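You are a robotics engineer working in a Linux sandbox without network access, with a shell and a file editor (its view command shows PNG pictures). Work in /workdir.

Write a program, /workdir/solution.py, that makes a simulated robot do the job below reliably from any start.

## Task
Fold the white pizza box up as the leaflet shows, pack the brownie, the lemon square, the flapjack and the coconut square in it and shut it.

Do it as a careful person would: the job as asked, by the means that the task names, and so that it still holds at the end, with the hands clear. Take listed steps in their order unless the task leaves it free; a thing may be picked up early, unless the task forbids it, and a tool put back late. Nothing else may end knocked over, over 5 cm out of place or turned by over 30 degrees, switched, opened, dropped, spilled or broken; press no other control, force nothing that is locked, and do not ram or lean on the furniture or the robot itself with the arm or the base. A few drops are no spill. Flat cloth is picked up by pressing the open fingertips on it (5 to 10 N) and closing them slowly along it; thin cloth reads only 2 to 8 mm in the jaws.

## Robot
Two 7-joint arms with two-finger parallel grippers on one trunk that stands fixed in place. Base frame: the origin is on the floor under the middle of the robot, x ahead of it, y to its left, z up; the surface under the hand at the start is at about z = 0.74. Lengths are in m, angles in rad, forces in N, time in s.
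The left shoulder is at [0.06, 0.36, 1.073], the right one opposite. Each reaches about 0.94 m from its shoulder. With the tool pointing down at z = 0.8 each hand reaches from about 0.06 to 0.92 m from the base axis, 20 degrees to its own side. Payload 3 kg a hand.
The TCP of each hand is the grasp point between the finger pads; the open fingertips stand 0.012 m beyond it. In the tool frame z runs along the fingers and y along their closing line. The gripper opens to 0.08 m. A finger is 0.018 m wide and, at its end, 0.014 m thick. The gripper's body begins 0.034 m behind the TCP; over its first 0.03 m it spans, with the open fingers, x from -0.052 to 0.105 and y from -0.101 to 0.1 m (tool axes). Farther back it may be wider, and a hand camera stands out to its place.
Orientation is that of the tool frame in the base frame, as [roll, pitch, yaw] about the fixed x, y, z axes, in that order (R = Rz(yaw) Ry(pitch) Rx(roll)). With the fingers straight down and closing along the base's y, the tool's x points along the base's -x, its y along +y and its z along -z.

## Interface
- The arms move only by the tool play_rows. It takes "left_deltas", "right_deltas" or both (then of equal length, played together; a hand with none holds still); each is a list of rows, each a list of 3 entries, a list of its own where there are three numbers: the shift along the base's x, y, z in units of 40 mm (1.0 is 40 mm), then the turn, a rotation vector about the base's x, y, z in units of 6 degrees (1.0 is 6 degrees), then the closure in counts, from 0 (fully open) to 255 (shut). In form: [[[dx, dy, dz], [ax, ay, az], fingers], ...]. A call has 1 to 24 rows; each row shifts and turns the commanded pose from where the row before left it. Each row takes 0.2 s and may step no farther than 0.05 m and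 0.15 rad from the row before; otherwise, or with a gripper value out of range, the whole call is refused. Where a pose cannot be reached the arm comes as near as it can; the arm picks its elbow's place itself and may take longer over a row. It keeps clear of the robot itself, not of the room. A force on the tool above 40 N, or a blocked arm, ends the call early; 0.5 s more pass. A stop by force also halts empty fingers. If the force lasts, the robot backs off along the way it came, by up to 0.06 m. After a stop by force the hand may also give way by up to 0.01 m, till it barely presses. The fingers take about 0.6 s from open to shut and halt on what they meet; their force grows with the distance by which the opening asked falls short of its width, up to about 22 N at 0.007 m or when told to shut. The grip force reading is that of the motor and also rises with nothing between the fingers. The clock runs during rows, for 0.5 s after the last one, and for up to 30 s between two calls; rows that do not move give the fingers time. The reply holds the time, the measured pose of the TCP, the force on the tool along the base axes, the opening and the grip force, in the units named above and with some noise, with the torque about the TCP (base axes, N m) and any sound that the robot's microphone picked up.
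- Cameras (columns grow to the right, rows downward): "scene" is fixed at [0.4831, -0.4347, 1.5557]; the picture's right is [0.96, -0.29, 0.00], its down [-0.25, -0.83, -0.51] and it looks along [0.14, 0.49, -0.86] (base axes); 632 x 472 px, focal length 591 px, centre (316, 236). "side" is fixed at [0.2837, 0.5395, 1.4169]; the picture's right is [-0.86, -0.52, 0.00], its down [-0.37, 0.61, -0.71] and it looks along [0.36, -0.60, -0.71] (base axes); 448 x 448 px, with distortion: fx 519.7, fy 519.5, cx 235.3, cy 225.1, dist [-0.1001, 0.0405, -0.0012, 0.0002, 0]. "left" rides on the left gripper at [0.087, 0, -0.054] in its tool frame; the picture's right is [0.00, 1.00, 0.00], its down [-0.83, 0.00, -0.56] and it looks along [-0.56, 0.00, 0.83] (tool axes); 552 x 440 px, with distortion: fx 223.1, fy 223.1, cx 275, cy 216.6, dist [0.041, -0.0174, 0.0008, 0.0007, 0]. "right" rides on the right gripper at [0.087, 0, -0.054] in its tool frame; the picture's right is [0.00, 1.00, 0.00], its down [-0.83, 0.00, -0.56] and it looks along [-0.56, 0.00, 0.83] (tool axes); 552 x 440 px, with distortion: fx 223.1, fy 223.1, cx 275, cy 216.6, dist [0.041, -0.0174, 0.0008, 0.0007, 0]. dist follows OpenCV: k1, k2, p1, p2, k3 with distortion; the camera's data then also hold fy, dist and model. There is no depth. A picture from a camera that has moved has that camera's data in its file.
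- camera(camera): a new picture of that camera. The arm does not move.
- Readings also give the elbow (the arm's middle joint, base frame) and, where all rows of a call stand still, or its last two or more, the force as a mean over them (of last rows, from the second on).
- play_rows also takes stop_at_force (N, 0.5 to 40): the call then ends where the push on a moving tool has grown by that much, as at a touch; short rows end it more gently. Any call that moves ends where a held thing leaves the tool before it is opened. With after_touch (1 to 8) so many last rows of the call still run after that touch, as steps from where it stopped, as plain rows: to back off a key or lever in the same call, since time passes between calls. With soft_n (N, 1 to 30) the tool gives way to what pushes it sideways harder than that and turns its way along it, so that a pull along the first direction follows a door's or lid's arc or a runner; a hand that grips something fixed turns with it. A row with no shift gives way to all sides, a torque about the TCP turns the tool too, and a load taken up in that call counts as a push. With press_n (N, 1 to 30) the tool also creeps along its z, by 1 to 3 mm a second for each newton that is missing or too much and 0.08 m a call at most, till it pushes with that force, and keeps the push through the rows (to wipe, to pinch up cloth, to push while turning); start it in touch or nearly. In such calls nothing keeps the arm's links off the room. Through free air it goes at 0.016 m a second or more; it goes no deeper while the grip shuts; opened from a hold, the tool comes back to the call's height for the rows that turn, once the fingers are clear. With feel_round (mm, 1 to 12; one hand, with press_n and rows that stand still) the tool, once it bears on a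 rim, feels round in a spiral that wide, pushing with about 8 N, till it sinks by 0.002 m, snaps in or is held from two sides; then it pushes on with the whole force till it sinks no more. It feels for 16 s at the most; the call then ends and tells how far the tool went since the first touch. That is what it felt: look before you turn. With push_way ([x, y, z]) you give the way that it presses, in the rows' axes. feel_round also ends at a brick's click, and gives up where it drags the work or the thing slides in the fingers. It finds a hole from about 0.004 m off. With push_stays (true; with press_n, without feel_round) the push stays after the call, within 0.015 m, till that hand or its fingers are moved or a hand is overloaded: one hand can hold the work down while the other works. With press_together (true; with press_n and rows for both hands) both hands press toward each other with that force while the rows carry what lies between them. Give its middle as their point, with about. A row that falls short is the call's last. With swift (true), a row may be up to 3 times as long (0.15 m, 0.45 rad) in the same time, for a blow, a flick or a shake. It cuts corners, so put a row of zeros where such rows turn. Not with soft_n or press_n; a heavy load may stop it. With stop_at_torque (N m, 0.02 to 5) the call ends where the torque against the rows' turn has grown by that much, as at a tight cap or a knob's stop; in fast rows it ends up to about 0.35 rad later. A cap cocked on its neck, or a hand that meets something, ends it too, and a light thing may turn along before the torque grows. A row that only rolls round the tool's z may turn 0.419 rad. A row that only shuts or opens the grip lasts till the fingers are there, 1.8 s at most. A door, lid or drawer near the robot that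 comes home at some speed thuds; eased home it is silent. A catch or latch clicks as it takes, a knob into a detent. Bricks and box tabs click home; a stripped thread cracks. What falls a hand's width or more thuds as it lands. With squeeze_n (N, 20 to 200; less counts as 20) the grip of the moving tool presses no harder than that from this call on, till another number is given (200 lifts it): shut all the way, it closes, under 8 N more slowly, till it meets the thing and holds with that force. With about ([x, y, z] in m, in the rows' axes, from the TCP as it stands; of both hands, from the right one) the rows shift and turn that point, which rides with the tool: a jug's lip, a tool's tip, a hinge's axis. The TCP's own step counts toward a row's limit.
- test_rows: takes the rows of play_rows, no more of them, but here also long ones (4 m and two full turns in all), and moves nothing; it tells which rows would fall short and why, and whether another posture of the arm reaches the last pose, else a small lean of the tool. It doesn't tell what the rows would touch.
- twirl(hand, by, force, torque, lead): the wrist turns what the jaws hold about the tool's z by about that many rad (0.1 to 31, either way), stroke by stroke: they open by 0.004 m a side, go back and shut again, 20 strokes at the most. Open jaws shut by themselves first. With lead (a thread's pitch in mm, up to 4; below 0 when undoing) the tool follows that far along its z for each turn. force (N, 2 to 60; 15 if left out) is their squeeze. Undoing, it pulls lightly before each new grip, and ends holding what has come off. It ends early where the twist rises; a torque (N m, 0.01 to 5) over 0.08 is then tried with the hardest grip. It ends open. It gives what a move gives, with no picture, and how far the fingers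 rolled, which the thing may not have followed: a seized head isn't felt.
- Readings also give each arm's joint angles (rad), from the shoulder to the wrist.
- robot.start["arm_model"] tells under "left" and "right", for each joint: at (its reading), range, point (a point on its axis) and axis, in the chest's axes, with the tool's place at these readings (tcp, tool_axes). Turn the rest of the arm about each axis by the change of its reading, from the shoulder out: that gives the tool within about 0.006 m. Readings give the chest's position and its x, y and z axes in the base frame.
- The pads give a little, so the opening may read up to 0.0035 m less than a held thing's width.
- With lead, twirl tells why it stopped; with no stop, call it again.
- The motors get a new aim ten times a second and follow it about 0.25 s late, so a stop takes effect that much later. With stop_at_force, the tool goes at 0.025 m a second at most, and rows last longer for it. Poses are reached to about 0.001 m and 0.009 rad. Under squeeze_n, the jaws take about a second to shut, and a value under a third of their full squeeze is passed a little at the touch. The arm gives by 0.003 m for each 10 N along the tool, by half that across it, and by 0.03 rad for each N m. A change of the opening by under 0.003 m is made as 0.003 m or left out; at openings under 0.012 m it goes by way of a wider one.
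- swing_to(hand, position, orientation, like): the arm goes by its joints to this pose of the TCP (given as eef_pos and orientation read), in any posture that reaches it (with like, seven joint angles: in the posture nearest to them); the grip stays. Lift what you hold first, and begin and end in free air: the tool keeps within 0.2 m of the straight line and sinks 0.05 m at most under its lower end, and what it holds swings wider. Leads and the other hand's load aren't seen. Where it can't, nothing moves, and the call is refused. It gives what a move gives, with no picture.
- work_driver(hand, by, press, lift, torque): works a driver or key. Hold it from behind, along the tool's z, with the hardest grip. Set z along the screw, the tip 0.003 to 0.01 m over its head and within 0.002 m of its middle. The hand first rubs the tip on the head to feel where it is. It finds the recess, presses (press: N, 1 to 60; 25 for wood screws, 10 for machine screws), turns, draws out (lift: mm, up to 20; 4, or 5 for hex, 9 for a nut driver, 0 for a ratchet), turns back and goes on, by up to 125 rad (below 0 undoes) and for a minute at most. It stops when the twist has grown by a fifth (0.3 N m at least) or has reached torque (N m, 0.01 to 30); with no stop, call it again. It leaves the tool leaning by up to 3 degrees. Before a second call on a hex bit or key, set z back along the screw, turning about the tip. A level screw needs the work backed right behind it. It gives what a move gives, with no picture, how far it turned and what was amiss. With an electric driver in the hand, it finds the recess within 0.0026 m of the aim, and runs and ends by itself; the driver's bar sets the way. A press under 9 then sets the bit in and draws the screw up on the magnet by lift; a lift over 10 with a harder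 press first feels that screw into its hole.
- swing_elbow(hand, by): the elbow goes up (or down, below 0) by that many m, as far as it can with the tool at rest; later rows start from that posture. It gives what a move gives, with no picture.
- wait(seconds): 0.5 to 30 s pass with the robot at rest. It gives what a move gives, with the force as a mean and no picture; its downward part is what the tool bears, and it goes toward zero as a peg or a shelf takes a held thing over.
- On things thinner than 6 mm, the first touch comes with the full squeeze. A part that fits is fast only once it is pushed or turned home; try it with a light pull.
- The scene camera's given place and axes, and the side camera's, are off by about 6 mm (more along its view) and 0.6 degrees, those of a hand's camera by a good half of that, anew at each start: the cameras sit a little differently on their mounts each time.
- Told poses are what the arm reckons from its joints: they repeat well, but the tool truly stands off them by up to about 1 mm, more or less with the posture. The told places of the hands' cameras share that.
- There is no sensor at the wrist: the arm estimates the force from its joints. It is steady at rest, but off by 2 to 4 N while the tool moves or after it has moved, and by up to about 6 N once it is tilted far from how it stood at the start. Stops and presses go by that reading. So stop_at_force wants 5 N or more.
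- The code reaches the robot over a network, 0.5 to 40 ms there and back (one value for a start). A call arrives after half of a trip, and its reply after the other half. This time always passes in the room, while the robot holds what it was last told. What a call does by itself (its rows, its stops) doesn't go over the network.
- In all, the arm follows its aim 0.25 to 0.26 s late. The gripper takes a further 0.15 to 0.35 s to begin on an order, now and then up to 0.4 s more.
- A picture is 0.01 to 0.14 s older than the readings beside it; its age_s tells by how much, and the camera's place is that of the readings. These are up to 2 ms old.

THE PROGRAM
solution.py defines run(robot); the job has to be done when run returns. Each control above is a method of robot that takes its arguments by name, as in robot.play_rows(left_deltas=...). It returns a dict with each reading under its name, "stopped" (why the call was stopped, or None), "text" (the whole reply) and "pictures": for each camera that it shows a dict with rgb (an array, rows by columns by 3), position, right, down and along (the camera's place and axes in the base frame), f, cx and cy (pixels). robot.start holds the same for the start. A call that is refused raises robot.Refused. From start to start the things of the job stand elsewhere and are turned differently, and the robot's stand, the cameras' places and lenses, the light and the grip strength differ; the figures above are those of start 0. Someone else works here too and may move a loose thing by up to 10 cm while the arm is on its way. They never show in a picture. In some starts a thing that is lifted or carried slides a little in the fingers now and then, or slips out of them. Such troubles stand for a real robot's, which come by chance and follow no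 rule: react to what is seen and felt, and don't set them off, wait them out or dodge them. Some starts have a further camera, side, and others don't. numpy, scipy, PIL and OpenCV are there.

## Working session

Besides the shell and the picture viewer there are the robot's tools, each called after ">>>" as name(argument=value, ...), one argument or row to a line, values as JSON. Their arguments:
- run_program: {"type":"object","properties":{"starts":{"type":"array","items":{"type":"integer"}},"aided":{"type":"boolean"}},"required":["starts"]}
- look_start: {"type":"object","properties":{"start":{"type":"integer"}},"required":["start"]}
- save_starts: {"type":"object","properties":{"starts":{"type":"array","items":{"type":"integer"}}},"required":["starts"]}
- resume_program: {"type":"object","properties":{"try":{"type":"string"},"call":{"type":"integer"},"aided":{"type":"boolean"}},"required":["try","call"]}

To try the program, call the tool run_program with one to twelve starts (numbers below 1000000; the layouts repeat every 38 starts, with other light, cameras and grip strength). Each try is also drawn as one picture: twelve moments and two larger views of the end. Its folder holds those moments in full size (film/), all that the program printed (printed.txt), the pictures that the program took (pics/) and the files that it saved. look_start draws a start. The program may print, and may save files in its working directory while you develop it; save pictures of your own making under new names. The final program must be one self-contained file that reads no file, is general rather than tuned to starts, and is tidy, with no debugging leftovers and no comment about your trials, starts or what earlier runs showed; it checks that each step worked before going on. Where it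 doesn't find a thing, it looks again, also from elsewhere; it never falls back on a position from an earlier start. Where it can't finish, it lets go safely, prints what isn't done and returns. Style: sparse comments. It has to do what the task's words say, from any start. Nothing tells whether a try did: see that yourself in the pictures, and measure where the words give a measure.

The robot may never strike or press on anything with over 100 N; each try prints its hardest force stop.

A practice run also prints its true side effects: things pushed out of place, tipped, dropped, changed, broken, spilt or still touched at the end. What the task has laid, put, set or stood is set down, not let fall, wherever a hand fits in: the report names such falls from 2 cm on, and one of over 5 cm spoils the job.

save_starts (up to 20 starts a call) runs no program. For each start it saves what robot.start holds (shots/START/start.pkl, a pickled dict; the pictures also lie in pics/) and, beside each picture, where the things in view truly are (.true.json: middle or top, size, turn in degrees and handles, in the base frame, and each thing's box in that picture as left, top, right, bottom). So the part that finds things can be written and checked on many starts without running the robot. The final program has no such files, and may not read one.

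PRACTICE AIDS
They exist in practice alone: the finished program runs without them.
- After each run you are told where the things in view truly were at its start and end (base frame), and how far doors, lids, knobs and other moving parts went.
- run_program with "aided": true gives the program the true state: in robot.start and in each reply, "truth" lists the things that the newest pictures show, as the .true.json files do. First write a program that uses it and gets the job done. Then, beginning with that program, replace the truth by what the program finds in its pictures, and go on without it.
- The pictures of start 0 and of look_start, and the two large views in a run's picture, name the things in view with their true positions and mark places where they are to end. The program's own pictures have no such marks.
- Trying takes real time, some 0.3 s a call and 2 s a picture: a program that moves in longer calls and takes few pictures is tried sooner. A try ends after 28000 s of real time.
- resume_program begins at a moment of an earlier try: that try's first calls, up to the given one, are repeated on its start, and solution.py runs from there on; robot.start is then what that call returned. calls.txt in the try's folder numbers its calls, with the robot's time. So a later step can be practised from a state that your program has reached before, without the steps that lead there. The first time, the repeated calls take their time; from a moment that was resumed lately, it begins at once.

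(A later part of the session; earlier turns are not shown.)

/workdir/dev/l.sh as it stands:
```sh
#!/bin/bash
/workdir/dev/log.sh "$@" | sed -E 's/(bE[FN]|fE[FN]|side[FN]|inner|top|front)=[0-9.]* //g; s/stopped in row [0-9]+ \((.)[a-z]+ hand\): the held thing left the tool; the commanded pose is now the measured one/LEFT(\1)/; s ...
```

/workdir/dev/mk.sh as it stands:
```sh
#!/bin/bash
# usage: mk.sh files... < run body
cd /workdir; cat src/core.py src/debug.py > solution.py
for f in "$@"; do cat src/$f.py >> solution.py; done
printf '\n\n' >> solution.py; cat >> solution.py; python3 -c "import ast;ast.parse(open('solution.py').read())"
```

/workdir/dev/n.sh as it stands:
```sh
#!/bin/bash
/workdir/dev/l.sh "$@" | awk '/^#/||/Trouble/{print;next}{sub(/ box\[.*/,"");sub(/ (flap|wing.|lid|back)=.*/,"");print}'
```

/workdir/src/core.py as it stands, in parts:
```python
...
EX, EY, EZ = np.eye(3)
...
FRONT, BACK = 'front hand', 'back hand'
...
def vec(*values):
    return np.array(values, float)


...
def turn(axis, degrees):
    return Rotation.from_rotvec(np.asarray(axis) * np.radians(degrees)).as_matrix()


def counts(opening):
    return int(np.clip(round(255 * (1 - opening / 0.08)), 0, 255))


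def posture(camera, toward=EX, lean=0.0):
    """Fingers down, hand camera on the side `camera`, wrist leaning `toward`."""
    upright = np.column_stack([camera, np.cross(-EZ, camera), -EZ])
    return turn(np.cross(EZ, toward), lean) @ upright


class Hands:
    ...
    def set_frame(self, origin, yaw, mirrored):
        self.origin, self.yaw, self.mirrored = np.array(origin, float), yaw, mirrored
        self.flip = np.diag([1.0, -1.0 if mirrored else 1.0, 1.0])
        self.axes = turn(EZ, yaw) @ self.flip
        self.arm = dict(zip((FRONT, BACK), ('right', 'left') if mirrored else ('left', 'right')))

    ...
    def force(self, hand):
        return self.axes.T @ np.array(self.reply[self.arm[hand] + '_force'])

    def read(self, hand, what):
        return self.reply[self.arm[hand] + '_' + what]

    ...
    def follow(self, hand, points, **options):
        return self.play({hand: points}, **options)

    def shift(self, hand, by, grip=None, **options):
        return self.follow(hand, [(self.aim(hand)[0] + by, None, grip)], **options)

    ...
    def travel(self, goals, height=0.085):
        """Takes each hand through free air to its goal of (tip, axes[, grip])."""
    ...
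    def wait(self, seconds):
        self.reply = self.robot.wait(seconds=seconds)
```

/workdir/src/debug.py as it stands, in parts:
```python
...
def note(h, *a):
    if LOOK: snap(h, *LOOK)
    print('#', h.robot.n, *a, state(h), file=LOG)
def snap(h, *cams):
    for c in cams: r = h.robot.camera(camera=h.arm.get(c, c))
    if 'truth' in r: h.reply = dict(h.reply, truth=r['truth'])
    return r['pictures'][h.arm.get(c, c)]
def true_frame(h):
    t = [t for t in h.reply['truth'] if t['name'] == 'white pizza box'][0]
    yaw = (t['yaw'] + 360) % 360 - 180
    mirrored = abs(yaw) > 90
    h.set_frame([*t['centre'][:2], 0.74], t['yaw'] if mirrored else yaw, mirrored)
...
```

```bash
cd /workdir && python3 - <<'EOF'
import pickle,numpy as np
s=pickle.load(open('shots/2/start.pkl','rb'))
for a in ('left','right'):
    m=s['arm_model'][a]
    js=m['joints'] if 'joints' in m else m
    print(a,[ (round(j['at'],2),j['range']) for j in js] if isinstance(js,list) else m.keys())
print(s['text'][:1500])
EOF
dev/mk.sh fold lid shut <<'EOF'
@guarded
def run(h):
    snap(h,'scene'); true_frame(h)
    T={t['name']:t for t in h.reply['truth']}
    h.set_frame([0,0,0.74],0,False)
    for name,hand,last in (('brownie',FRONT,0.044),('coconut square',BACK,0.038)):
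        t=T[name]; c=vec(*t['centre'][:2],0.014); yaw=t['yaw']+90
        P=turn(EZ,yaw)@posture(-EX,-EX,5)
        h.travel({hand:(c,P,counts(0.064))},height=0.1)
        for o in np.arange(0.053,last-.0001,-0.003):
            h.follow(hand,[(c,None,counts(o))]); 
            note(h,name,'cmd %.1f'%(o*1000),'open %.2f'%(h.read(hand,'opening')*1000),'grip',h.read(hand,'grasp_force'))
            h.wait(0.5); note(h,'   open %.2f'%(h.read(hand,'opening')*1000),'grip',h.read(hand,'grasp_force'))
        h.shift(hand,0.03*EZ,step=0.01); h.wait(1.0)
        snap(h,hand); note(h,[ (t['centre'],t.get('tilt')) for t in h.reply['truth'] if t['name']==name], h.force(hand),h.read(hand,'opening'),h.read(hand,'grasp_force'))
        h.shift(hand,-0.03*EZ,step=0.01); h.follow(hand,[(c,None,counts(0.064))]); h.shift(hand,0.1*EZ)
        snap(h,hand)
        h.travel({hand:(vec(.6,.3 if hand==FRONT else -.3,.2),posture(-EX))})
EOF
```

```text
left dict_keys(['at', 'range', 'point', 'axis', 'slides', 'tcp', 'tool_axes'])
right dict_keys(['at', 'range', 'point', 'axis', 'slides', 'tcp', 'tool_axes'])
t: 0.0
left_eef_pos: [0.5634, 0.2036, 0.9946]
left_orientation: [-3.141, 0.0, 3.142]
left_force: [0.0, 0.0, 0.0]
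left_torque: [0.0, 0.0, 0.0]
left_opening: 0.0802
left_grasp_force: 0.1
left_joint angles: [0.211, 0.033, 0.091, 2.239, -0.003, 0.871, 0.304]
left_elbow: [0.149, 0.3328, 1.3859]
right_eef_pos: [0.5158, -0.1871, 1.0295]
right_orientation: [3.141, 0.0, -3.142]
right_force: [0.0, 0.0, 0.0]
right_torque: [0.0, 0.0, 0.0]
right_opening: 0.0802
right_grasp_force: 0.1
right_joint angles: [0.258, -0.131, 0.101, 2.334, 0.016, 0.937, 0.349]
right_elbow: [0.0969, -0.342, 1.3971]
chest position: [0.0, -0.0002, 1.0731]
chest axes: [[1.0, 0.0004, 0.0], [-0.0004, 1.0, 0.0], [0.0, 0.0, 1.0]]
```

>>> run_program(
  starts=[29],
  aided=true,
)

```text
start 29: the program ran to its end; ended at 44 s after 40 calls; force stops 0; side effects: bake brownie broken; bake coconut broken; picture: runs/045_start29/film.png
truly, at the start (base frame, m): white pizza box middle [0.607, 0.027, 0.741], turned 179.0 degrees; brownie middle [0.798, 0.124, 0.759], turned -93.0 degrees; white pizza box inside top [0.607, 0.026, 0.743], turned 179.0 degrees; lemon square middle [0.795, 0.042, 0.759], turned -90.0 degrees; flapjack middle [0.793, -0.04, 0.759], turned -95.0 degrees; coconut square middle [0.79, -0.121, 0.759], turned -91.0 degrees; white pizza box lid middle [0.602, -0.189, 0.741], turned to 0.0 degrees (shut 90.0, open 0.0); blue lolly stick middle [0.563, 0.377, 0.797], turned -90.0 degrees; white pizza box lid flap middle [0.6, -0.29, 0.741], turned to 0.0 degrees (shut 90.0, open 0.0); purple lolly stick middle [0.638, 0.377, 0.797], turned -90.0 degrees; white pizza box left lid wing middle [0.698, -0.194, 0.741], turned to 0.0 degrees (shut 90.0, open 0.0); white pizza box right lid wing middle [0.506, -0.19, 0.741], turned to 0.0 degrees (shut 90.0, open 0.0); green lolly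 stick middle [0.713, 0.377, 0.797], turned -90.0 degrees; white pizza box back wall middle [0.604, -0.083, 0.741], turned to -0.0 degrees (shut 90.0, open 0.0); orange lolly stick middle [0.563, 0.453, 0.797], turned -90.0 degrees; yellow lolly stick middle [0.638, 0.453, 0.797], turned -90.0 degrees
truly, at the end (base frame, m): white pizza box middle [0.607, 0.027, 0.741], turned 179.0 degrees; brownie middle [0.799, 0.124, 0.757], turned -93.0 degrees; white pizza box inside top [0.607, 0.026, 0.743], turned 179.0 degrees; lemon square middle [0.795, 0.042, 0.759], turned -90.0 degrees; flapjack middle [0.793, -0.04, 0.759], turned -95.0 degrees; coconut square middle [0.79, -0.121, 0.759], turned -91.0 degrees; purple lolly stick middle [0.638, 0.377, 0.797], turned -90.0 degrees; blue lolly stick middle [0.563, 0.377, 0.797], turned -90.0 degrees; green lolly stick middle [0.713, 0.377, 0.797], turned -90.0 degrees; white pizza box lid flap middle [0.6, -0.29, 0.741], turned to 0.0 degrees (shut 90.0, open 0.0); yellow lolly stick middle [0.638, 0.453, 0.797], turned -90.0 degrees; orange lolly stick middle [0.563, 0.453, 0.797], turned -90.0 degrees; stick holder middle [0.638, 0.415, 0.769], turned -90.0 degrees; white pizza box inner wall middle [0.61, 0.192, 0.741], turned to 0.0 degrees (shut 90.0, open 0.0); white pizza box lid middle [0.602, -0.189, 0.741], turned to 0.0 degrees (shut 90.0, open 0.0); red lolly stick middle [0.713, 0.453, 0.797], turned -90.0 degrees
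truly, parts that move: white pizza box lid turns from 90 (shut) to 0 (open) degrees: 0 at the start, 0 to 0 on the way, 0 at the end; white pizza box lid flap turns from 90 (shut) to 0 (open) degrees: 0 at the start, 0 to 0 on the way, 0 at the end; white pizza box left lid wing turns from 90 (shut) to 0 (open) degrees: 0 at the start, 0 to 0 on the way, 0 at the end; white pizza box right lid wing turns from 90 (shut) to 0 (open) degrees: 0 at the start, 0 to 0 on the way, 0 at the end; white pizza box back wall turns from 90 (shut) to 0 (open) degrees: -0 at the start, -0 to -0 on the way, -0 at the end; white pizza box left front ear turns from 90 (shut) to 0 (open) degrees: -0 at the start, -0 to -0 on the way, -0 at the end; white pizza box left side turns from 90 (shut) to 0 (open) degrees: 0 at the start, 0 to 0 on the way, 0 at the end; white pizza box front wall turns from 90 (shut) to 0 (open) degrees: -0 at the start, -0 to -0 on the way, -0 at the end
```

```bash
cd /workdir && dev/n.sh 200 | grep -E '^#|Trouble|LEFT' | sed 's/box.*//' ; python3 dev/last.py - 4 1:5 - 380
```

```text
# 3 brownie cmd 53.0 open 52.90 grip 0.1 
# 4 open 52.90 grip 0.0 
# 5 brownie cmd 50.0 open 49.90 grip 0.0 
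# 6 open 49.90 grip 0.1 
# 7 brownie cmd 47.0 open 45.30 grip 0.8 
# 8 open 45.50 grip 1.3 
9 10s F[798.1 124.5 14.4] e[0. 0. 0.] F[-0.6 0.1 -0.2] o42.1 (b z243.0 F[0 0 0]) LEFT(l)
# 9 brownie cmd 44.0 open 42.10 grip 3.2 
# 10 open 46.20 grip 2.6 
11 12s F[798. 124.5 31.3] e[0. 0. 0.] F[ 0.1 -1. -0.4] o42.1 (b z242.9 F[0 0 0]) LEFT(l)
# 14 [([0.798, 0.124, 0.759], 0)] [ 0.4 -0.3 -0.3] 0.0451 0.1 
# 21 coconut square cmd 53.0 open 52.90 grip 0.0 
# 22 open 52.90 grip 0.1 
# 23 coconut square cmd 50.0 open 49.90 grip 0.0 
# 24 open 49.90 grip 0.1 
# 25 coconut square cmd 47.0 open 46.20 grip 3.1 
# 26 open 46.50 grip 3.4 
27 31s B[ 790.5 -121.2 14.1] e[0. 0. 0.] F[-0.1 -0.6 -0.1] o38.4 (f z199.9 F[ 0 -1 1]) LEFT(r)
# 27 coconut square cmd 44.0 open 38.40 grip 8.7 
# 28 open 45.30 grip 3.4 
29 33s B[ 790.5 -121.2 14.1] e[0. 0. 0.] F[-0.1 -0.5 0. ] o36.3 (f z199.9 F[ 0 -1 1]) LEFT(r)
# 29 coconut square cmd 41.0 open 36.30 grip 10.2 
# 30 open 42.80 grip 3.1 
31 35s B[ 790.5 -121.1 14. ] e[0. 0. 0.] F[-0.3 -0.4 0.1] o37.0 (f z199.9 F[ 0 -1 0]) LEFT(r)
# 31 coconut square cmd 38.0 open 37.00 grip 5.6 
# 32 open 36.80 grip 4.8 
# 35 [([0.79, -0.121, 0.789], 0)] [-0.1 0.3 -1. ] 0.0368 4.8 
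# 40 end 
```

```bash
cd /workdir; ls; cat src/core.py; cat src/debug.py; cat dev/mk.sh
```

```text
dev
pics
runs
shots
solution.py
src
start0
import re

import cv2
import numpy as np
from scipy import ndimage, optimize
from scipy.spatial.transform import Rotation

# The work frame has its origin on the table under the middle of the box's floor,
# X away from the robot, Y toward the box's front wall and Z up.
EX, EY, EZ = np.eye(3)
CARD = 0.003
TIP = 0.012
FINGER = 0.014
GIVE, DRIFT = 0.00055, 0.00016
SHOULDERS = {'left': np.array([0.06, 0.36, 1.073]), 'right': np.array([0.06, -0.36, 1.073])}
FRONT, BACK = 'front hand', 'back hand'
SHUT, OPEN = 255, 0


class Trouble(Exception):
    """A step that could not be done."""


def vec(*values):
    return np.array(values, float)


def cos(degrees):
    return np.cos(np.radians(degrees))


def sin(degrees):
    return np.sin(np.radians(degrees))


def turn(axis, degrees):
    return Rotation.from_rotvec(np.asarray(axis) * np.radians(degrees)).as_matrix()


def counts(opening):
    return int(np.clip(round(255 * (1 - opening / 0.08)), 0, 255))


def posture(camera, toward=EX, lean=0.0):
    """Fingers down, hand camera on the side `camera`, wrist leaning `toward`."""
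    upright = np.column_stack([camera, np.cross(-EZ, camera), -EZ])
    return turn(np.cross(EZ, toward), lean) @ upright


class Hands:
    """Moves the midpoint between the fingertips, in the work frame."""

    batch = 24

    def __init__(self, robot):
        self.robot = robot
        self.reply = robot.start
        self.aims = {arm: self.measured(arm) for arm in ('left', 'right')}
        self.grips = {arm: counts(self.reply[arm + '_opening']) for arm in self.aims}
        self.set_frame(np.zeros(3), 0.0, False)

    def set_frame(self, origin, yaw, mirrored):
        self.origin, self.yaw, self.mirrored = np.array(origin, float), yaw, mirrored
        self.flip = np.diag([1.0, -1.0 if mirrored else 1.0, 1.0])
        self.axes = turn(EZ, yaw) @ self.flip
        self.arm = dict(zip((FRONT, BACK), ('right', 'left') if mirrored else ('left', 'right')))

    def measured(self, arm):
        return (np.array(self.reply[arm + '_eef_pos']),
                Rotation.from_euler('xyz', self.reply[arm + '_orientation']).as_matrix())

    def to_work(self, tcp, axes):
        return self.axes.T @ (tcp + TIP * axes[:, 2] - self.origin), self.axes.T @ axes @ self.flip

    def to_base(self, tip, axes):
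        axes = self.axes @ axes @ self.flip
        return self.origin + self.axes @ tip - TIP * axes[:, 2], axes

    def aim(self, hand):
        return self.to_work(*self.aims[self.arm[hand]])

    def at(self, hand):
        return self.to_work(*self.measured(self.arm[hand]))

    def force(self, hand):
        return self.axes.T @ np.array(self.reply[self.arm[hand] + '_force'])

    def read(self, hand, what):
        return self.reply[self.arm[hand] + '_' + what]

    def track(self, hand, points, step):
        """Base-frame (tcp, axes, grip) for each row through points of (tip[, axes[, grip]])."""
        tip, axes = self.aim(hand)
        grip, rows = self.grips[self.arm[hand]], []
        for point in points:
            new_tip, new_axes, new_grip = (*point, None, None)[:3]
            new_axes = axes if new_axes is None else new_axes
            grip = grip if new_grip is None else new_grip
            spin = Rotation.from_matrix(new_axes @ axes.T).as_rotvec()
            angle = np.linalg.norm(spin)
            count = max(1, int(np.ceil(max(np.linalg.norm(new_tip - tip) / step, angle / 0.145) - 1e-6)))
            for part in np.arange(1, count + 1) / count:
                between = Rotation.from_rotvec(spin * part).as_matrix() @ axes
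                rows.append((*self.to_base(tip + (new_tip - tip) * part, between), grip))
            tip, axes = new_tip, new_axes
        return rows

    def deltas(self, arm, rows):
        tcp, axes = self.aims[arm]
        out = []
        for new_tcp, new_axes, grip in rows:
            spin = Rotation.from_matrix(new_axes @ axes.T).as_rotvec(degrees=True)
            out.append([((new_tcp - tcp) / 0.04).tolist(), (spin / 6).tolist(), int(grip)])
            tcp, axes = new_tcp, new_axes
        return out

    def play(self, paths, step=0.045, free=False, carrying=False, **options):
        """Plays a path for each hand; tells whether a touch ended it."""
        tracks = {self.arm[hand]: self.track(hand, points, step) for hand, points in paths.items()}
        length = max(map(len, tracks.values()))
        for rows in tracks.values():
            rows += rows[-1:] * (length - len(rows))
        first = 0
        while first < length:
            parts = {arm: rows[first:first + self.batch] for arm, rows in tracks.items()}
            self.reply = self.robot.play_rows(
                **{arm + '_deltas': self.deltas(arm, rows) for arm, rows in parts.items()}, **options)
            stopped = self.reply['stopped']
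            for arm, rows in parts.items():
                self.update_aim(arm, rows, stopped, free)
            self.log(paths)
            short = re.search(r'.*out of reach.*', self.reply['text'])
            if short:
                self.aims.update({arm: self.measured(arm) for arm in parts})
                raise Trouble(short.group())
            if not stopped:
                first += self.batch
            elif 'as was asked' in stopped:
                return True
            elif 'left the tool' in stopped and not carrying:
                first += int(re.search(r'row (\d+)', stopped).group(1))
            else:
                raise Trouble(stopped)
        return False

    def update_aim(self, arm, rows, stopped, free):
        tcp, axes = self.measured(arm)
        row = re.search(r'row (\d+)', stopped or '')
        goal, goal_axes, self.grips[arm] = rows[min(int(row.group(1)), len(rows)) - 1 if row else -1]
        if stopped and 'as was asked' in stopped:
            way = goal - self.aims[arm][0]
            self.aims[arm] = goal + way * ((tcp - goal) @ way) / max(way @ way, 1e-12), goal_axes
        elif stopped or np.linalg.norm(tcp - goal) > 0.02:
            self.aims[arm] = tcp, axes
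        elif free:
            # In free air the reading corrects what stops have left of error in the aim.
            share = 1.0 if np.linalg.norm(tcp - goal) > 0.0012 else 0.5
            slip = Rotation.from_matrix(axes @ goal_axes.T).as_rotvec()
            self.aims[arm] = goal + share * (tcp - goal), Rotation.from_rotvec(slip / 2).as_matrix() @ goal_axes
        else:
            self.aims[arm] = goal, goal_axes

    def log(self, paths):
        pass

    def follow(self, hand, points, **options):
        return self.play({hand: points}, **options)

    def shift(self, hand, by, grip=None, **options):
        return self.follow(hand, [(self.aim(hand)[0] + by, None, grip)], **options)

    def touch(self, hand, by, force=5.0, step=0.002):
        return self.shift(hand, by, step=max(step, np.linalg.norm(by) / 23), stop_at_force=force)

    def press(self, hand, force):
        """Presses down, and goes on pressing till the hand is moved."""
        arm, height = self.arm[hand], self.at(hand)[0][2]
        outward = (self.aims[arm][0] - SHOULDERS[arm]) * vec(1, 1, 0)
        # A pressing arm slides away from its shoulder; the aim takes that back.
        back = -DRIFT * max(force - self.force(hand)[2], 0) * self.axes.T @ outward / np.linalg.norm(outward)
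        self.follow(hand, [(self.aim(hand)[0] + part * back,) for part in (0.4, 0.8, 1.0)],
                    press_n=force, push_way=[0, 0, -1], push_stays=True)
        self.aims[arm][0][2] = self.measured(arm)[0][2] - GIVE * force
        if self.force(hand)[2] < force / 2 or self.at(hand)[0][2] < height - 0.009:
            raise Trouble(f'the {hand} finds nothing firm to press on')

    def route(self, hand, tip, axes, grip=None, height=0.085):
        """Up, across at `height`, and down to the pose."""
        here = self.aim(hand)[0]
        points = [(vec(*here[:2], height),)] if here[2] < height - 0.003 else []
        points.append((vec(*tip[:2], max(height, tip[2])), axes, grip))
        return points + ([(tip,)] if tip[2] < height else [])

    def travel(self, goals, height=0.085):
        """Takes each hand through free air to its goal of (tip, axes[, grip])."""
        self.play({hand: self.route(hand, *goal, height=height) for hand, goal in goals.items()}, free=True)
        for limit in (0.0012, 0.004):
            off = {hand: [goal] for hand, goal in goals.items()
                   if np.linalg.norm(self.at(hand)[0] - goal[0]) > limit}
            if off and limit > 0.002:
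                raise Trouble(f'the {next(iter(off))} does not reach its place')
            if off:
                self.play(off, free=True)

    def wait(self, seconds):
        self.reply = self.robot.wait(seconds=seconds)


import pickle
np.set_printoptions(precision=1, suppress=True, linewidth=200)
SHORT = {'lid flap':'flap','lid':'lid','right lid wing':'wingN','left lid wing':'wingF','right back ear':'bEN','left back ear':'bEF','right front ear':'fEN','left front ear':'fEF','inner wall':'inner','wall top':'top','front wall':'front','back wall':'back','right side':'sideN','left side':'sideF'}
LOOK = []
DEV = {}
LOG = open('log.txt', 'w', buffering=1)
def state(s, L=None):
    out = ''
    for t in (L or s.reply).get('truth', []):
        n = t['name'].replace('white pizza box','').strip()
        if n == '': out = 'box%s %d t%d '%(np.round(s.axes.T@(np.array(t['centre'])-s.origin)*1000).astype(int), t['yaw'], t['tilt']) + out
        elif n in SHORT and abs(t['now']) > 0.5: out += ('%s=%.'+str(DEV.get('digits',0))+'f ')%(SHORT[n], t['now'])
    return out
def _log(s, paths):
    import inspect
    L = s.reply
    who = [f.function for f in inspect.stack()[2:8] if f.function not in ('follow','shift','travel','play','run','<module>','_run_code','_run_module_as_main','touch')][:2]
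    extra = [l for l in L['text'].split('\n') if l.split(':')[0] not in L and 'joints allow a turn' not in l]
    snd = {k:v for k,v in L.items() if re.search('sound|heard|hear|short', k)}
    print(s.robot.n, '%.0fs'%L['t'], '/'.join(who), *['%s%s e%s F%s o%.1f'%(h[0].upper(), s.at(h)[0]*1000, (s.at(h)[0]-s.aim(h)[0])*1000, s.force(h), s.read(h,'opening')*1000) for h in paths], *['(%s z%.1f F%s)'%(h[0], s.at(h)[0][2]*1000, np.round(s.force(h)).astype(int)) for h in (FRONT,BACK) if h not in paths],
          ('TOUCH' if 'as was asked' in L['stopped'] else L['stopped'][:200]) if L['stopped'] else '', extra or '', snd or '', state(s), file=LOG)
Hands.log = _log
class Counted:
    def __init__(s, robot): s.r = robot; s.n = 0; s.start = robot.start; s.Refused = robot.Refused
    def __getattr__(s, k):
        def f(**kw):
            s.n += 1
            return getattr(s.r, k)(**kw)
        return f
def note(h, *a):
    if LOOK: snap(h, *LOOK)
    print('#', h.robot.n, *a, state(h), file=LOG)
def snap(h, *cams):
    for c in cams: r = h.robot.camera(camera=h.arm.get(c, c))
    if 'truth' in r: h.reply = dict(h.reply, truth=r['truth'])
    return r['pictures'][h.arm.get(c, c)]
def true_frame(h):
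    t = [t for t in h.reply['truth'] if t['name'] == 'white pizza box'][0]
    yaw = (t['yaw'] + 360) % 360 - 180
    mirrored = abs(yaw) > 90
    h.set_frame([*t['centre'][:2], 0.74], t['yaw'] if mirrored else yaw, mirrored)
def resume(robot):
    robot = Counted(robot)
    if 'left_opening' not in robot.start: robot.start = robot.wait(seconds=0.5)
    h = Hands(robot); true_frame(h)
    for arm in h.aims:
        fz = h.reply[arm+'_force'][2]
        if fz > 7: h.aims[arm] = h.aims[arm][0]-GIVE*fz*EZ, h.aims[arm][1]
    return h
def guarded(f):
    def run(robot):
        import traceback
        h = resume(robot)
        try: f(h)
        except Exception: tb=traceback.format_exc(); print(re.findall(r'line (\d+), in (\w+)',tb)[1:], tb.split('\n')[-2], file=LOG); print(tb.split('\n')[-2])
        note(h, 'end')
    return run
#!/bin/bash
# usage: mk.sh files... < run body
cd /workdir; cat src/core.py src/debug.py > solution.py
for f in "$@"; do cat src/$f.py >> solution.py; done
printf '\n\n' >> solution.py; cat >> solution.py; python3 -c "import ast;ast.parse(open('solution.py').read())"
```

```bash
cd /workdir; cat src/fold.py; cat src/lid.py; cat src/shut.py
```

```text
class Panel:
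    """A panel by a point of its crease, its direction when flat and its length."""

    def __init__(self, x, y, out, length):
        self.crease, self.out, self.length = vec(x, y, CARD / 2), out, length

    def way(self, angle):
        return cos(angle) * self.out + sin(angle) * EZ

    def point(self, angle, radius, off=0.0):
        """The point at `radius` from the crease and `off` outside the panel's middle plane."""
        return self.crease + radius * self.way(angle) + off * self.way(angle - 90)

    def pad_at(self, corner, lean, opening, camera):
        """The pose that has the end of the outer finger's pad at `corner`."""
        return corner - opening / 2 * self.way(-lean), posture(camera, self.out, lean), counts(opening)


def outer_side(hand):
    return EY if hand == FRONT else -EY


def above_card(hand, x, y):
    return vec(x, y, CARD + 0.008), posture(outer_side(hand)), OPEN


def hold_down(hands, hand, force=20):
    hands.shift(hand, -0.008 * EZ)
    hands.press(hand, force)


LIFT_OPENING, LIFT_LEAN = 0.05, 4.0


def before_edge(panel, camera):
    return panel.pad_at(panel.point(0, panel.length + 0.005, -0.006), LIFT_LEAN, LIFT_OPENING, camera)


def lift_edge(hands, hand, panel, camera, top, give=0.002):
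    """Folds a panel up to the angle `top` with a finger pad pressed on its free edge."""
    def pose(angle, radius, sink):
        corner = panel.point(angle, radius, np.interp(angle, [60, 150], [0, 0.0015])) - sink * EZ
        return panel.pad_at(corner, np.interp(angle, [15, 60], [LIFT_LEAN, 15]), LIFT_OPENING, camera)

    push, sink = 0.004, 0.0022
    hands.follow(hand, [pose(0, panel.length + 0.005, -0.002), *[pose(0, panel.length + 0.005, sink)] * 2,
                        pose(0, panel.length + 0.001, sink), pose(0, panel.length - push, sink)])
    # The finger's give tells how hard its pad bears on the edge.
    push += np.clip(2.2 * (give - hands.read(hand, 'opening') + LIFT_OPENING), -0.002, 0.004)
    path = [pose(0, panel.length - push, sink)] * 2
    for angle in (4, 9, *np.linspace(15, top, max(int(top / 9), 2))):
        radius = panel.length - np.interp(angle, [30, 80, 110, 150], [push, 0.003, 0.003, 0])
        path.append(pose(angle, radius, np.interp(angle, [0, 40, 80], [sink, sink, 0])))
    hands.follow(hand, path)


def fold_ear(hands, side, end):
    hand, holder = (FRONT, BACK) if end > 0 else (BACK, FRONT)
    ear = Panel(side * (0.104 if end > 0 else 0.114), end * 0.083, end * EY, 0.0595 if end > 0 else 0.055)
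    hands.travel({hand: before_edge(ear, -EX), holder: above_card(holder, side * 0.06, -0.19 if end > 0 else 0.128)})
    hold_down(hands, holder)
    lift_edge(hands, hand, ear, -EX, 165)
    hands.wait(1.5)
    note(hands, 'pressed')
    hands.shift(hand, 0.07 * EZ, step=0.02)
    note(hands, 'rest')


def push_side(hands, hand, side, force, first=0.0):
    """Stands a side up by a fingertip on the cut-off corner of an ear, and keeps pressing on it."""
    wall = Panel(side * 0.0817, 0.083 * outer_side(hand)[1], side * EX, 0.0463)
    shoulder, reach, grip, ahead = (0.040, -FINGER, SHUT, 0.006) if hand == FRONT else (0.035, 0.04, OPEN, 0.001)

    def pose(angle, gap=0.0):
        corner = wall.point(angle, wall.length - 0.003, -shoulder - 0.006) + gap * wall.way(angle + 27)
        if angle > 63:
            corner[2] = wall.point(angle, wall.length, -shoulder)[2]
        if not gap:
            corner -= np.interp(angle, [0, 40, 63, 90], [0.001, 0.003, 0.005, 0.007]) * EZ
            corner -= np.interp(angle, [50, 90], [0, ahead]) * wall.out
        return corner - reach * wall.out, posture(outer_side(hand)), grip

    hands.travel({hand: pose(first, 0.007)}, height=0.09)
    hands.follow(hand, [pose(angle) for angle in np.linspace(first, 90, int(2 + (90 - first) / 8))])
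    if hands.force(hand)[2] < 4:
        raise Trouble('the side did not come up')
    hands.press(hand, force)


def raise_sides(hands):
    hands.travel({BACK: above_card(BACK, 0.0, -0.15), FRONT: (vec(0.14, 0.083, 0.09), posture(EY), SHUT)})
    hold_down(hands, BACK, 28)
    push_side(hands, FRONT, 1, 14)
    hands.wait(1.5)
    note(hands, 'far side held')
    push_side(hands, FRONT, -1, 16)
    note(hands, 'near side held')
    push_side(hands, BACK, 1, 28, 40)
    note(hands, 'sides')


def roll_pose(wall, fold, lean, opening):
    """The pose that has the back of the inner finger on the outside of the inner wall."""
    front = Panel(0.0, 0.0867, EY, 0.048)
    hinge = front.point(wall, 0.048) + 0.0066 * front.way(wall + fold / 2)
    slope = wall + fold
    edge = hinge + 0.0452 * front.way(slope) + CARD / 2 * front.way(slope - 90)
    corner = edge - 0.011 * front.way(max(slope, 90 - lean))
    return corner + (FINGER + opening / 2) * front.way(-lean), posture(-EX, EY, lean), counts(opening)


def roll_front(hands):
    inner = Panel(0.0, 0.1395, EY, 0.047)
    hands.travel({FRONT: before_edge(inner, -EX)}, height=0.09)
    note(hands, 'released')
    lift_edge(hands, FRONT, inner, -EX, 70)
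    hands.shift(FRONT, 0.04 * EY + 0.015 * EZ)
    note(hands, 'inner lifted')
    tip, axes, grip = roll_pose(0, 22, 5, 0.035)
    hands.travel({FRONT: (tip + 0.012 * EY, axes, grip)}, height=0.06)
    hands.batch = 2
    steps = [(0, 24, 5), (3, 32, 8), (10, 42, 12), (20, 52, 16), (30, 58, 20), (40, 62, 22), (50, 65, 22),
             (60, 68, 22), (70, 70, 22), (80, 73, 22), (90, 76, 22)]
    path = [roll_pose(*step, 0.035) for step in steps]
    path += [(vec(0, y, z), posture(-EX, EY, lean)) for y, z, lean in
             ((0.074, 0.049, 22), (0.074, 0.042, 18), (0.073, 0.035, 14), (0.072, 0.027, 12), (0.072, 0.019, 12))]
    hands.follow(FRONT, path)
    hands.batch = 24
    note(hands, 'rolled')
    for opening, lean in ((0.026, 9), (0.017, 5), (0.008, 2)):
        hands.follow(FRONT, [(vec(0, 0.0882 - max(opening, 0.0096) / 2, 0.019), posture(-EX, EY, lean), counts(opening))] * 3)
    note(hands, 'closed')


def bend_rim(hands, panel, side, top=38):
    """Starts the fold of a wing or the flap: it is held flat while the box is swung up about its crease."""
    wing = abs(panel.out[0]) > 0.5
    lean = posture(-EY, panel.out, 15)
    foot = 0.0145 if wing else 0.0093
    stand = panel.crease + (0.023 - foot) * panel.out + (0.0095 + foot * sin(15)) * EZ
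    grip = vec(side * 0.0822, -0.035, 0.028)
    hands.travel({BACK: (stand, lean, SHUT if wing else counts(0.05)), FRONT: (grip, posture(EY), counts(0.03))}, height=0.09)
    hold_down(hands, BACK, 26)
    hands.follow(FRONT, [(grip, None, SHUT)])
    note(hands, 'gripped')
    pivot = panel.crease + (0.006 * panel.out - CARD / 2 * EZ if wing else 0)
    axis = np.cross(EZ, panel.out)

    def pose(angle):
        return pivot + turn(axis, angle) @ (grip - pivot), turn(axis, angle if wing else angle / 2) @ posture(EY)

    angles = np.linspace(0, top, 11)
    hands.follow(FRONT, [pose(angle) for angle in angles])
    hands.wait(1.0)
    note(hands, 'bent')
    hands.follow(FRONT, [pose(angle) for angle in np.linspace(top, 18, 4)])
    hands.shift(BACK, 0.04 * EZ, step=0.01)
    note(hands, 'let go')
    hands.follow(FRONT, [pose(angle) for angle in (13, 8, 4, 1, 0)] + [(grip, None, counts(0.04))])
    hands.shift(FRONT, 0.06 * EZ)
    note(hands, 'rest')


def fold_rim(hands, panel, top, seconds):
    """Folds a started wing or flap over, while the other hand holds the lid flat."""
    wing = abs(panel.out[0]) > 0.5
    aside = turn(EX, 8 if wing else 0)

    def pose(angle, gap=0.0):
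        lean = np.interp(angle, [20, 50, 100, 160], [8, 15, 15, 5])
        corner = panel.point(angle, panel.length, CARD / 2) - 0.008 * panel.way(max(angle, 90 - lean))
        corner += (gap - np.interp(angle, [90, 130], [0.003, 0])) * panel.out - np.interp(angle, [100, 160], [0, 0.004]) * EZ
        corner[2] = max(corner[2], 0.002 + 0.018 * sin(lean))
        reach = -0.037 if wing else 0.009
        return (corner + reach * aside @ panel.way(-lean), aside @ posture(-EY, panel.out, lean),
                counts(0.074 if wing else 0.05))

    holder = vec(0, -0.168, 0.014), posture(EY, EY, 15), counts(0.056)
    hands.travel({BACK: pose(17, 0.014), FRONT: holder}, height=0.09)
    hold_down(hands, FRONT, 26)
    hands.follow(BACK, [pose(17, 0.005), pose(17), pose(21, -0.001)] + [pose(angle) for angle in np.linspace(27, top, int(top / 10))])
    hands.wait(seconds)
    note(hands, 'pressed')
    hands.follow(BACK, [pose(angle, 0.003) for angle in np.linspace(top, top * 0.45, 4)[1:]] + [(pose(top * 0.4, 0.003)[0] + 0.05 * EZ,)])
    hands.follow(FRONT, [holder], step=0.01)
    note(hands, 'rest')


FAR_WING, NEAR_WING = Panel(0.077, -0.266, EX, 0.04), Panel(-0.077, -0.266, -EX, 0.04)
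FLAP = Panel(0.0, -0.2976, -EY, 0.04)


def behind(y, z, lean):
    """The pose that has the front corners of the back hand's fingertips at (y, z)."""
    return vec(0, y, z) - 0.009 * vec(0, cos(lean), sin(lean)), posture(-EY, -EY, lean), counts(0.06)


def before(y, z, lean):
    """The pose that has the inner corners of the front hand's fingertips at (y, z)."""
    return vec(0, y, z) + 0.009 * vec(0, cos(lean), -sin(lean)), posture(EY, EY, lean), counts(0.06)


def astride(lean):
    """The back hand's pose with its fingers on the box's back corner and its body over the lid."""
    along, ahead = vec(0, sin(lean), cos(lean)), vec(0, cos(lean), -sin(lean))
    return vec(0, -0.0865, 0.0505) - 0.041 * along - 0.009 * ahead, posture(-EY, EY, lean)


def under_lid(angle, radius=0.194):
    return behind(-0.0867 - radius * cos(angle), radius * sin(angle), np.interp(angle, [8, 19, 50], [25, 40, 50]))


DOWN_THE_LID = [(-0.084, 0.15, 50), (-0.086, 0.115, 42), (-0.101, 0.095, 25), (-0.101, 0.036, 25)]


def stand_lid(hands, first):
    """Gets behind the lid, which rests above the angle `first`, and pushes the back wall upright."""
    hands.travel({BACK: under_lid(first, 0.245)}, height=0.23)
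    hands.follow(BACK, [under_lid(first + 1, 0.205)] + [under_lid(angle) for angle in np.linspace(first + 6, 90, (96 - first) // 7)])
    note(hands, 'upright')
    hands.follow(BACK, [behind(*place) for place in DOWN_THE_LID], step=0.015)
    note(hands, 'back wall')


def raise_lid(hands, top=65):
    """Breaks the back crease in, so that the lid stays half raised."""
    hinge, wing, wall = vec(0, -0.0867, CARD / 2), vec(-0.0755, -0.24, 0.026), vec(0.0822, 0.02, 0.03)
    hands.travel({BACK: (wing, posture(-EY), counts(0.03)), FRONT: (wall, posture(EY, EY, 15), counts(0.03))})
    hands.play({BACK: [(wing, None, SHUT)], FRONT: [(wall, None, SHUT)]})
    hands.shift(FRONT, -0.004 * EZ)

    def pose(angle):
        return hinge + turn(-EX, angle) @ (wing - hinge), turn(-EX, angle * 0.4) @ posture(-EY)

    hands.follow(BACK, [pose(angle) for angle in np.linspace(0, top, 12)] + [pose(top)] * 4)
    note(hands, 'raised')
    hands.follow(BACK, [pose(angle) for angle in np.linspace(top, 33, 4)] + [(*pose(33), counts(0.03))])
    hands.shift(BACK, vec(0, 0.01, 0.06))
    stand_lid(hands, 7)
    hands.wait(1.0)
    hands.follow(BACK, [behind(*place) for place in DOWN_THE_LID[::-1]] + [under_lid(angle) for angle in (85, 70, 55, 40)]
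                 + [under_lid(33), under_lid(30, 0.25)], step=0.03)
    hands.follow(FRONT, [(wall, None, counts(0.04))])
    hands.shift(FRONT, 0.06 * EZ, free=True)
    note(hands, 'half raised')


def shut_lid(hands):
    hands.travel({FRONT: before(0.0836, 0.063, 40)}, height=0.1)
    hands.shift(FRONT, -0.010 * EZ)
    hands.shift(FRONT, -0.002 * EZ - 0.002 * EY)
    hands.press(FRONT, 20)
    stand_lid(hands, 30)
    hands.follow(BACK, [behind(-0.0865, 0.036, 20), behind(-0.0865, 0.036, 0), behind(-0.0865, 0.024, 0)], step=0.006)
    note(hands, 'half shut')
    hands.follow(FRONT, [before(0.09, 0.064, 40), before(0.13, 0.08, 30), before(0.15, 0.09, 8)], step=0.01, free=True)
    note(hands, 'free')
    hands.follow(BACK, [astride(0)], step=0.005)
    note(hands, 'lower')
    hands.follow(FRONT, [before(0.125, 0.068, 8)], free=True)
    hands.follow(FRONT, [before(0.10, 0.068, 8), before(0.087, 0.062, 8)], step=0.006)
    note(hands, 'touched')
    hands.follow(FRONT, [before(0.0735, 0.057, 8)], step=0.005)
    note(hands, 'pushed')
    for lean, y in ((11, 0.0735), (17, 0.0735), (22, 0.077), (22, 0.095)):
        hands.play({BACK: [astride(lean)] * 3, FRONT: [before(y, 0.057, 8)] * 3})
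        note(hands, 'tuck', lean)
    hands.follow(FRONT, [before(0.095, 0.08, 15), before(0.05, 0.08, 15), before(0.05, 0.06, 15)], step=0.01)
    note(hands, 'on top')
    hands.press(FRONT, 15)
    note(hands, 'pressed')
    hands.follow(BACK, [(astride(20)[0] + vec(0, -0.015, 0.015), astride(10)[1]), (vec(0, -0.17, 0.1), posture(-EY))], step=0.01)
    note(hands, 'back off')
    hands.shift(FRONT, 0.05 * EZ, step=0.005, free=True)
    note(hands, 'front off')
```

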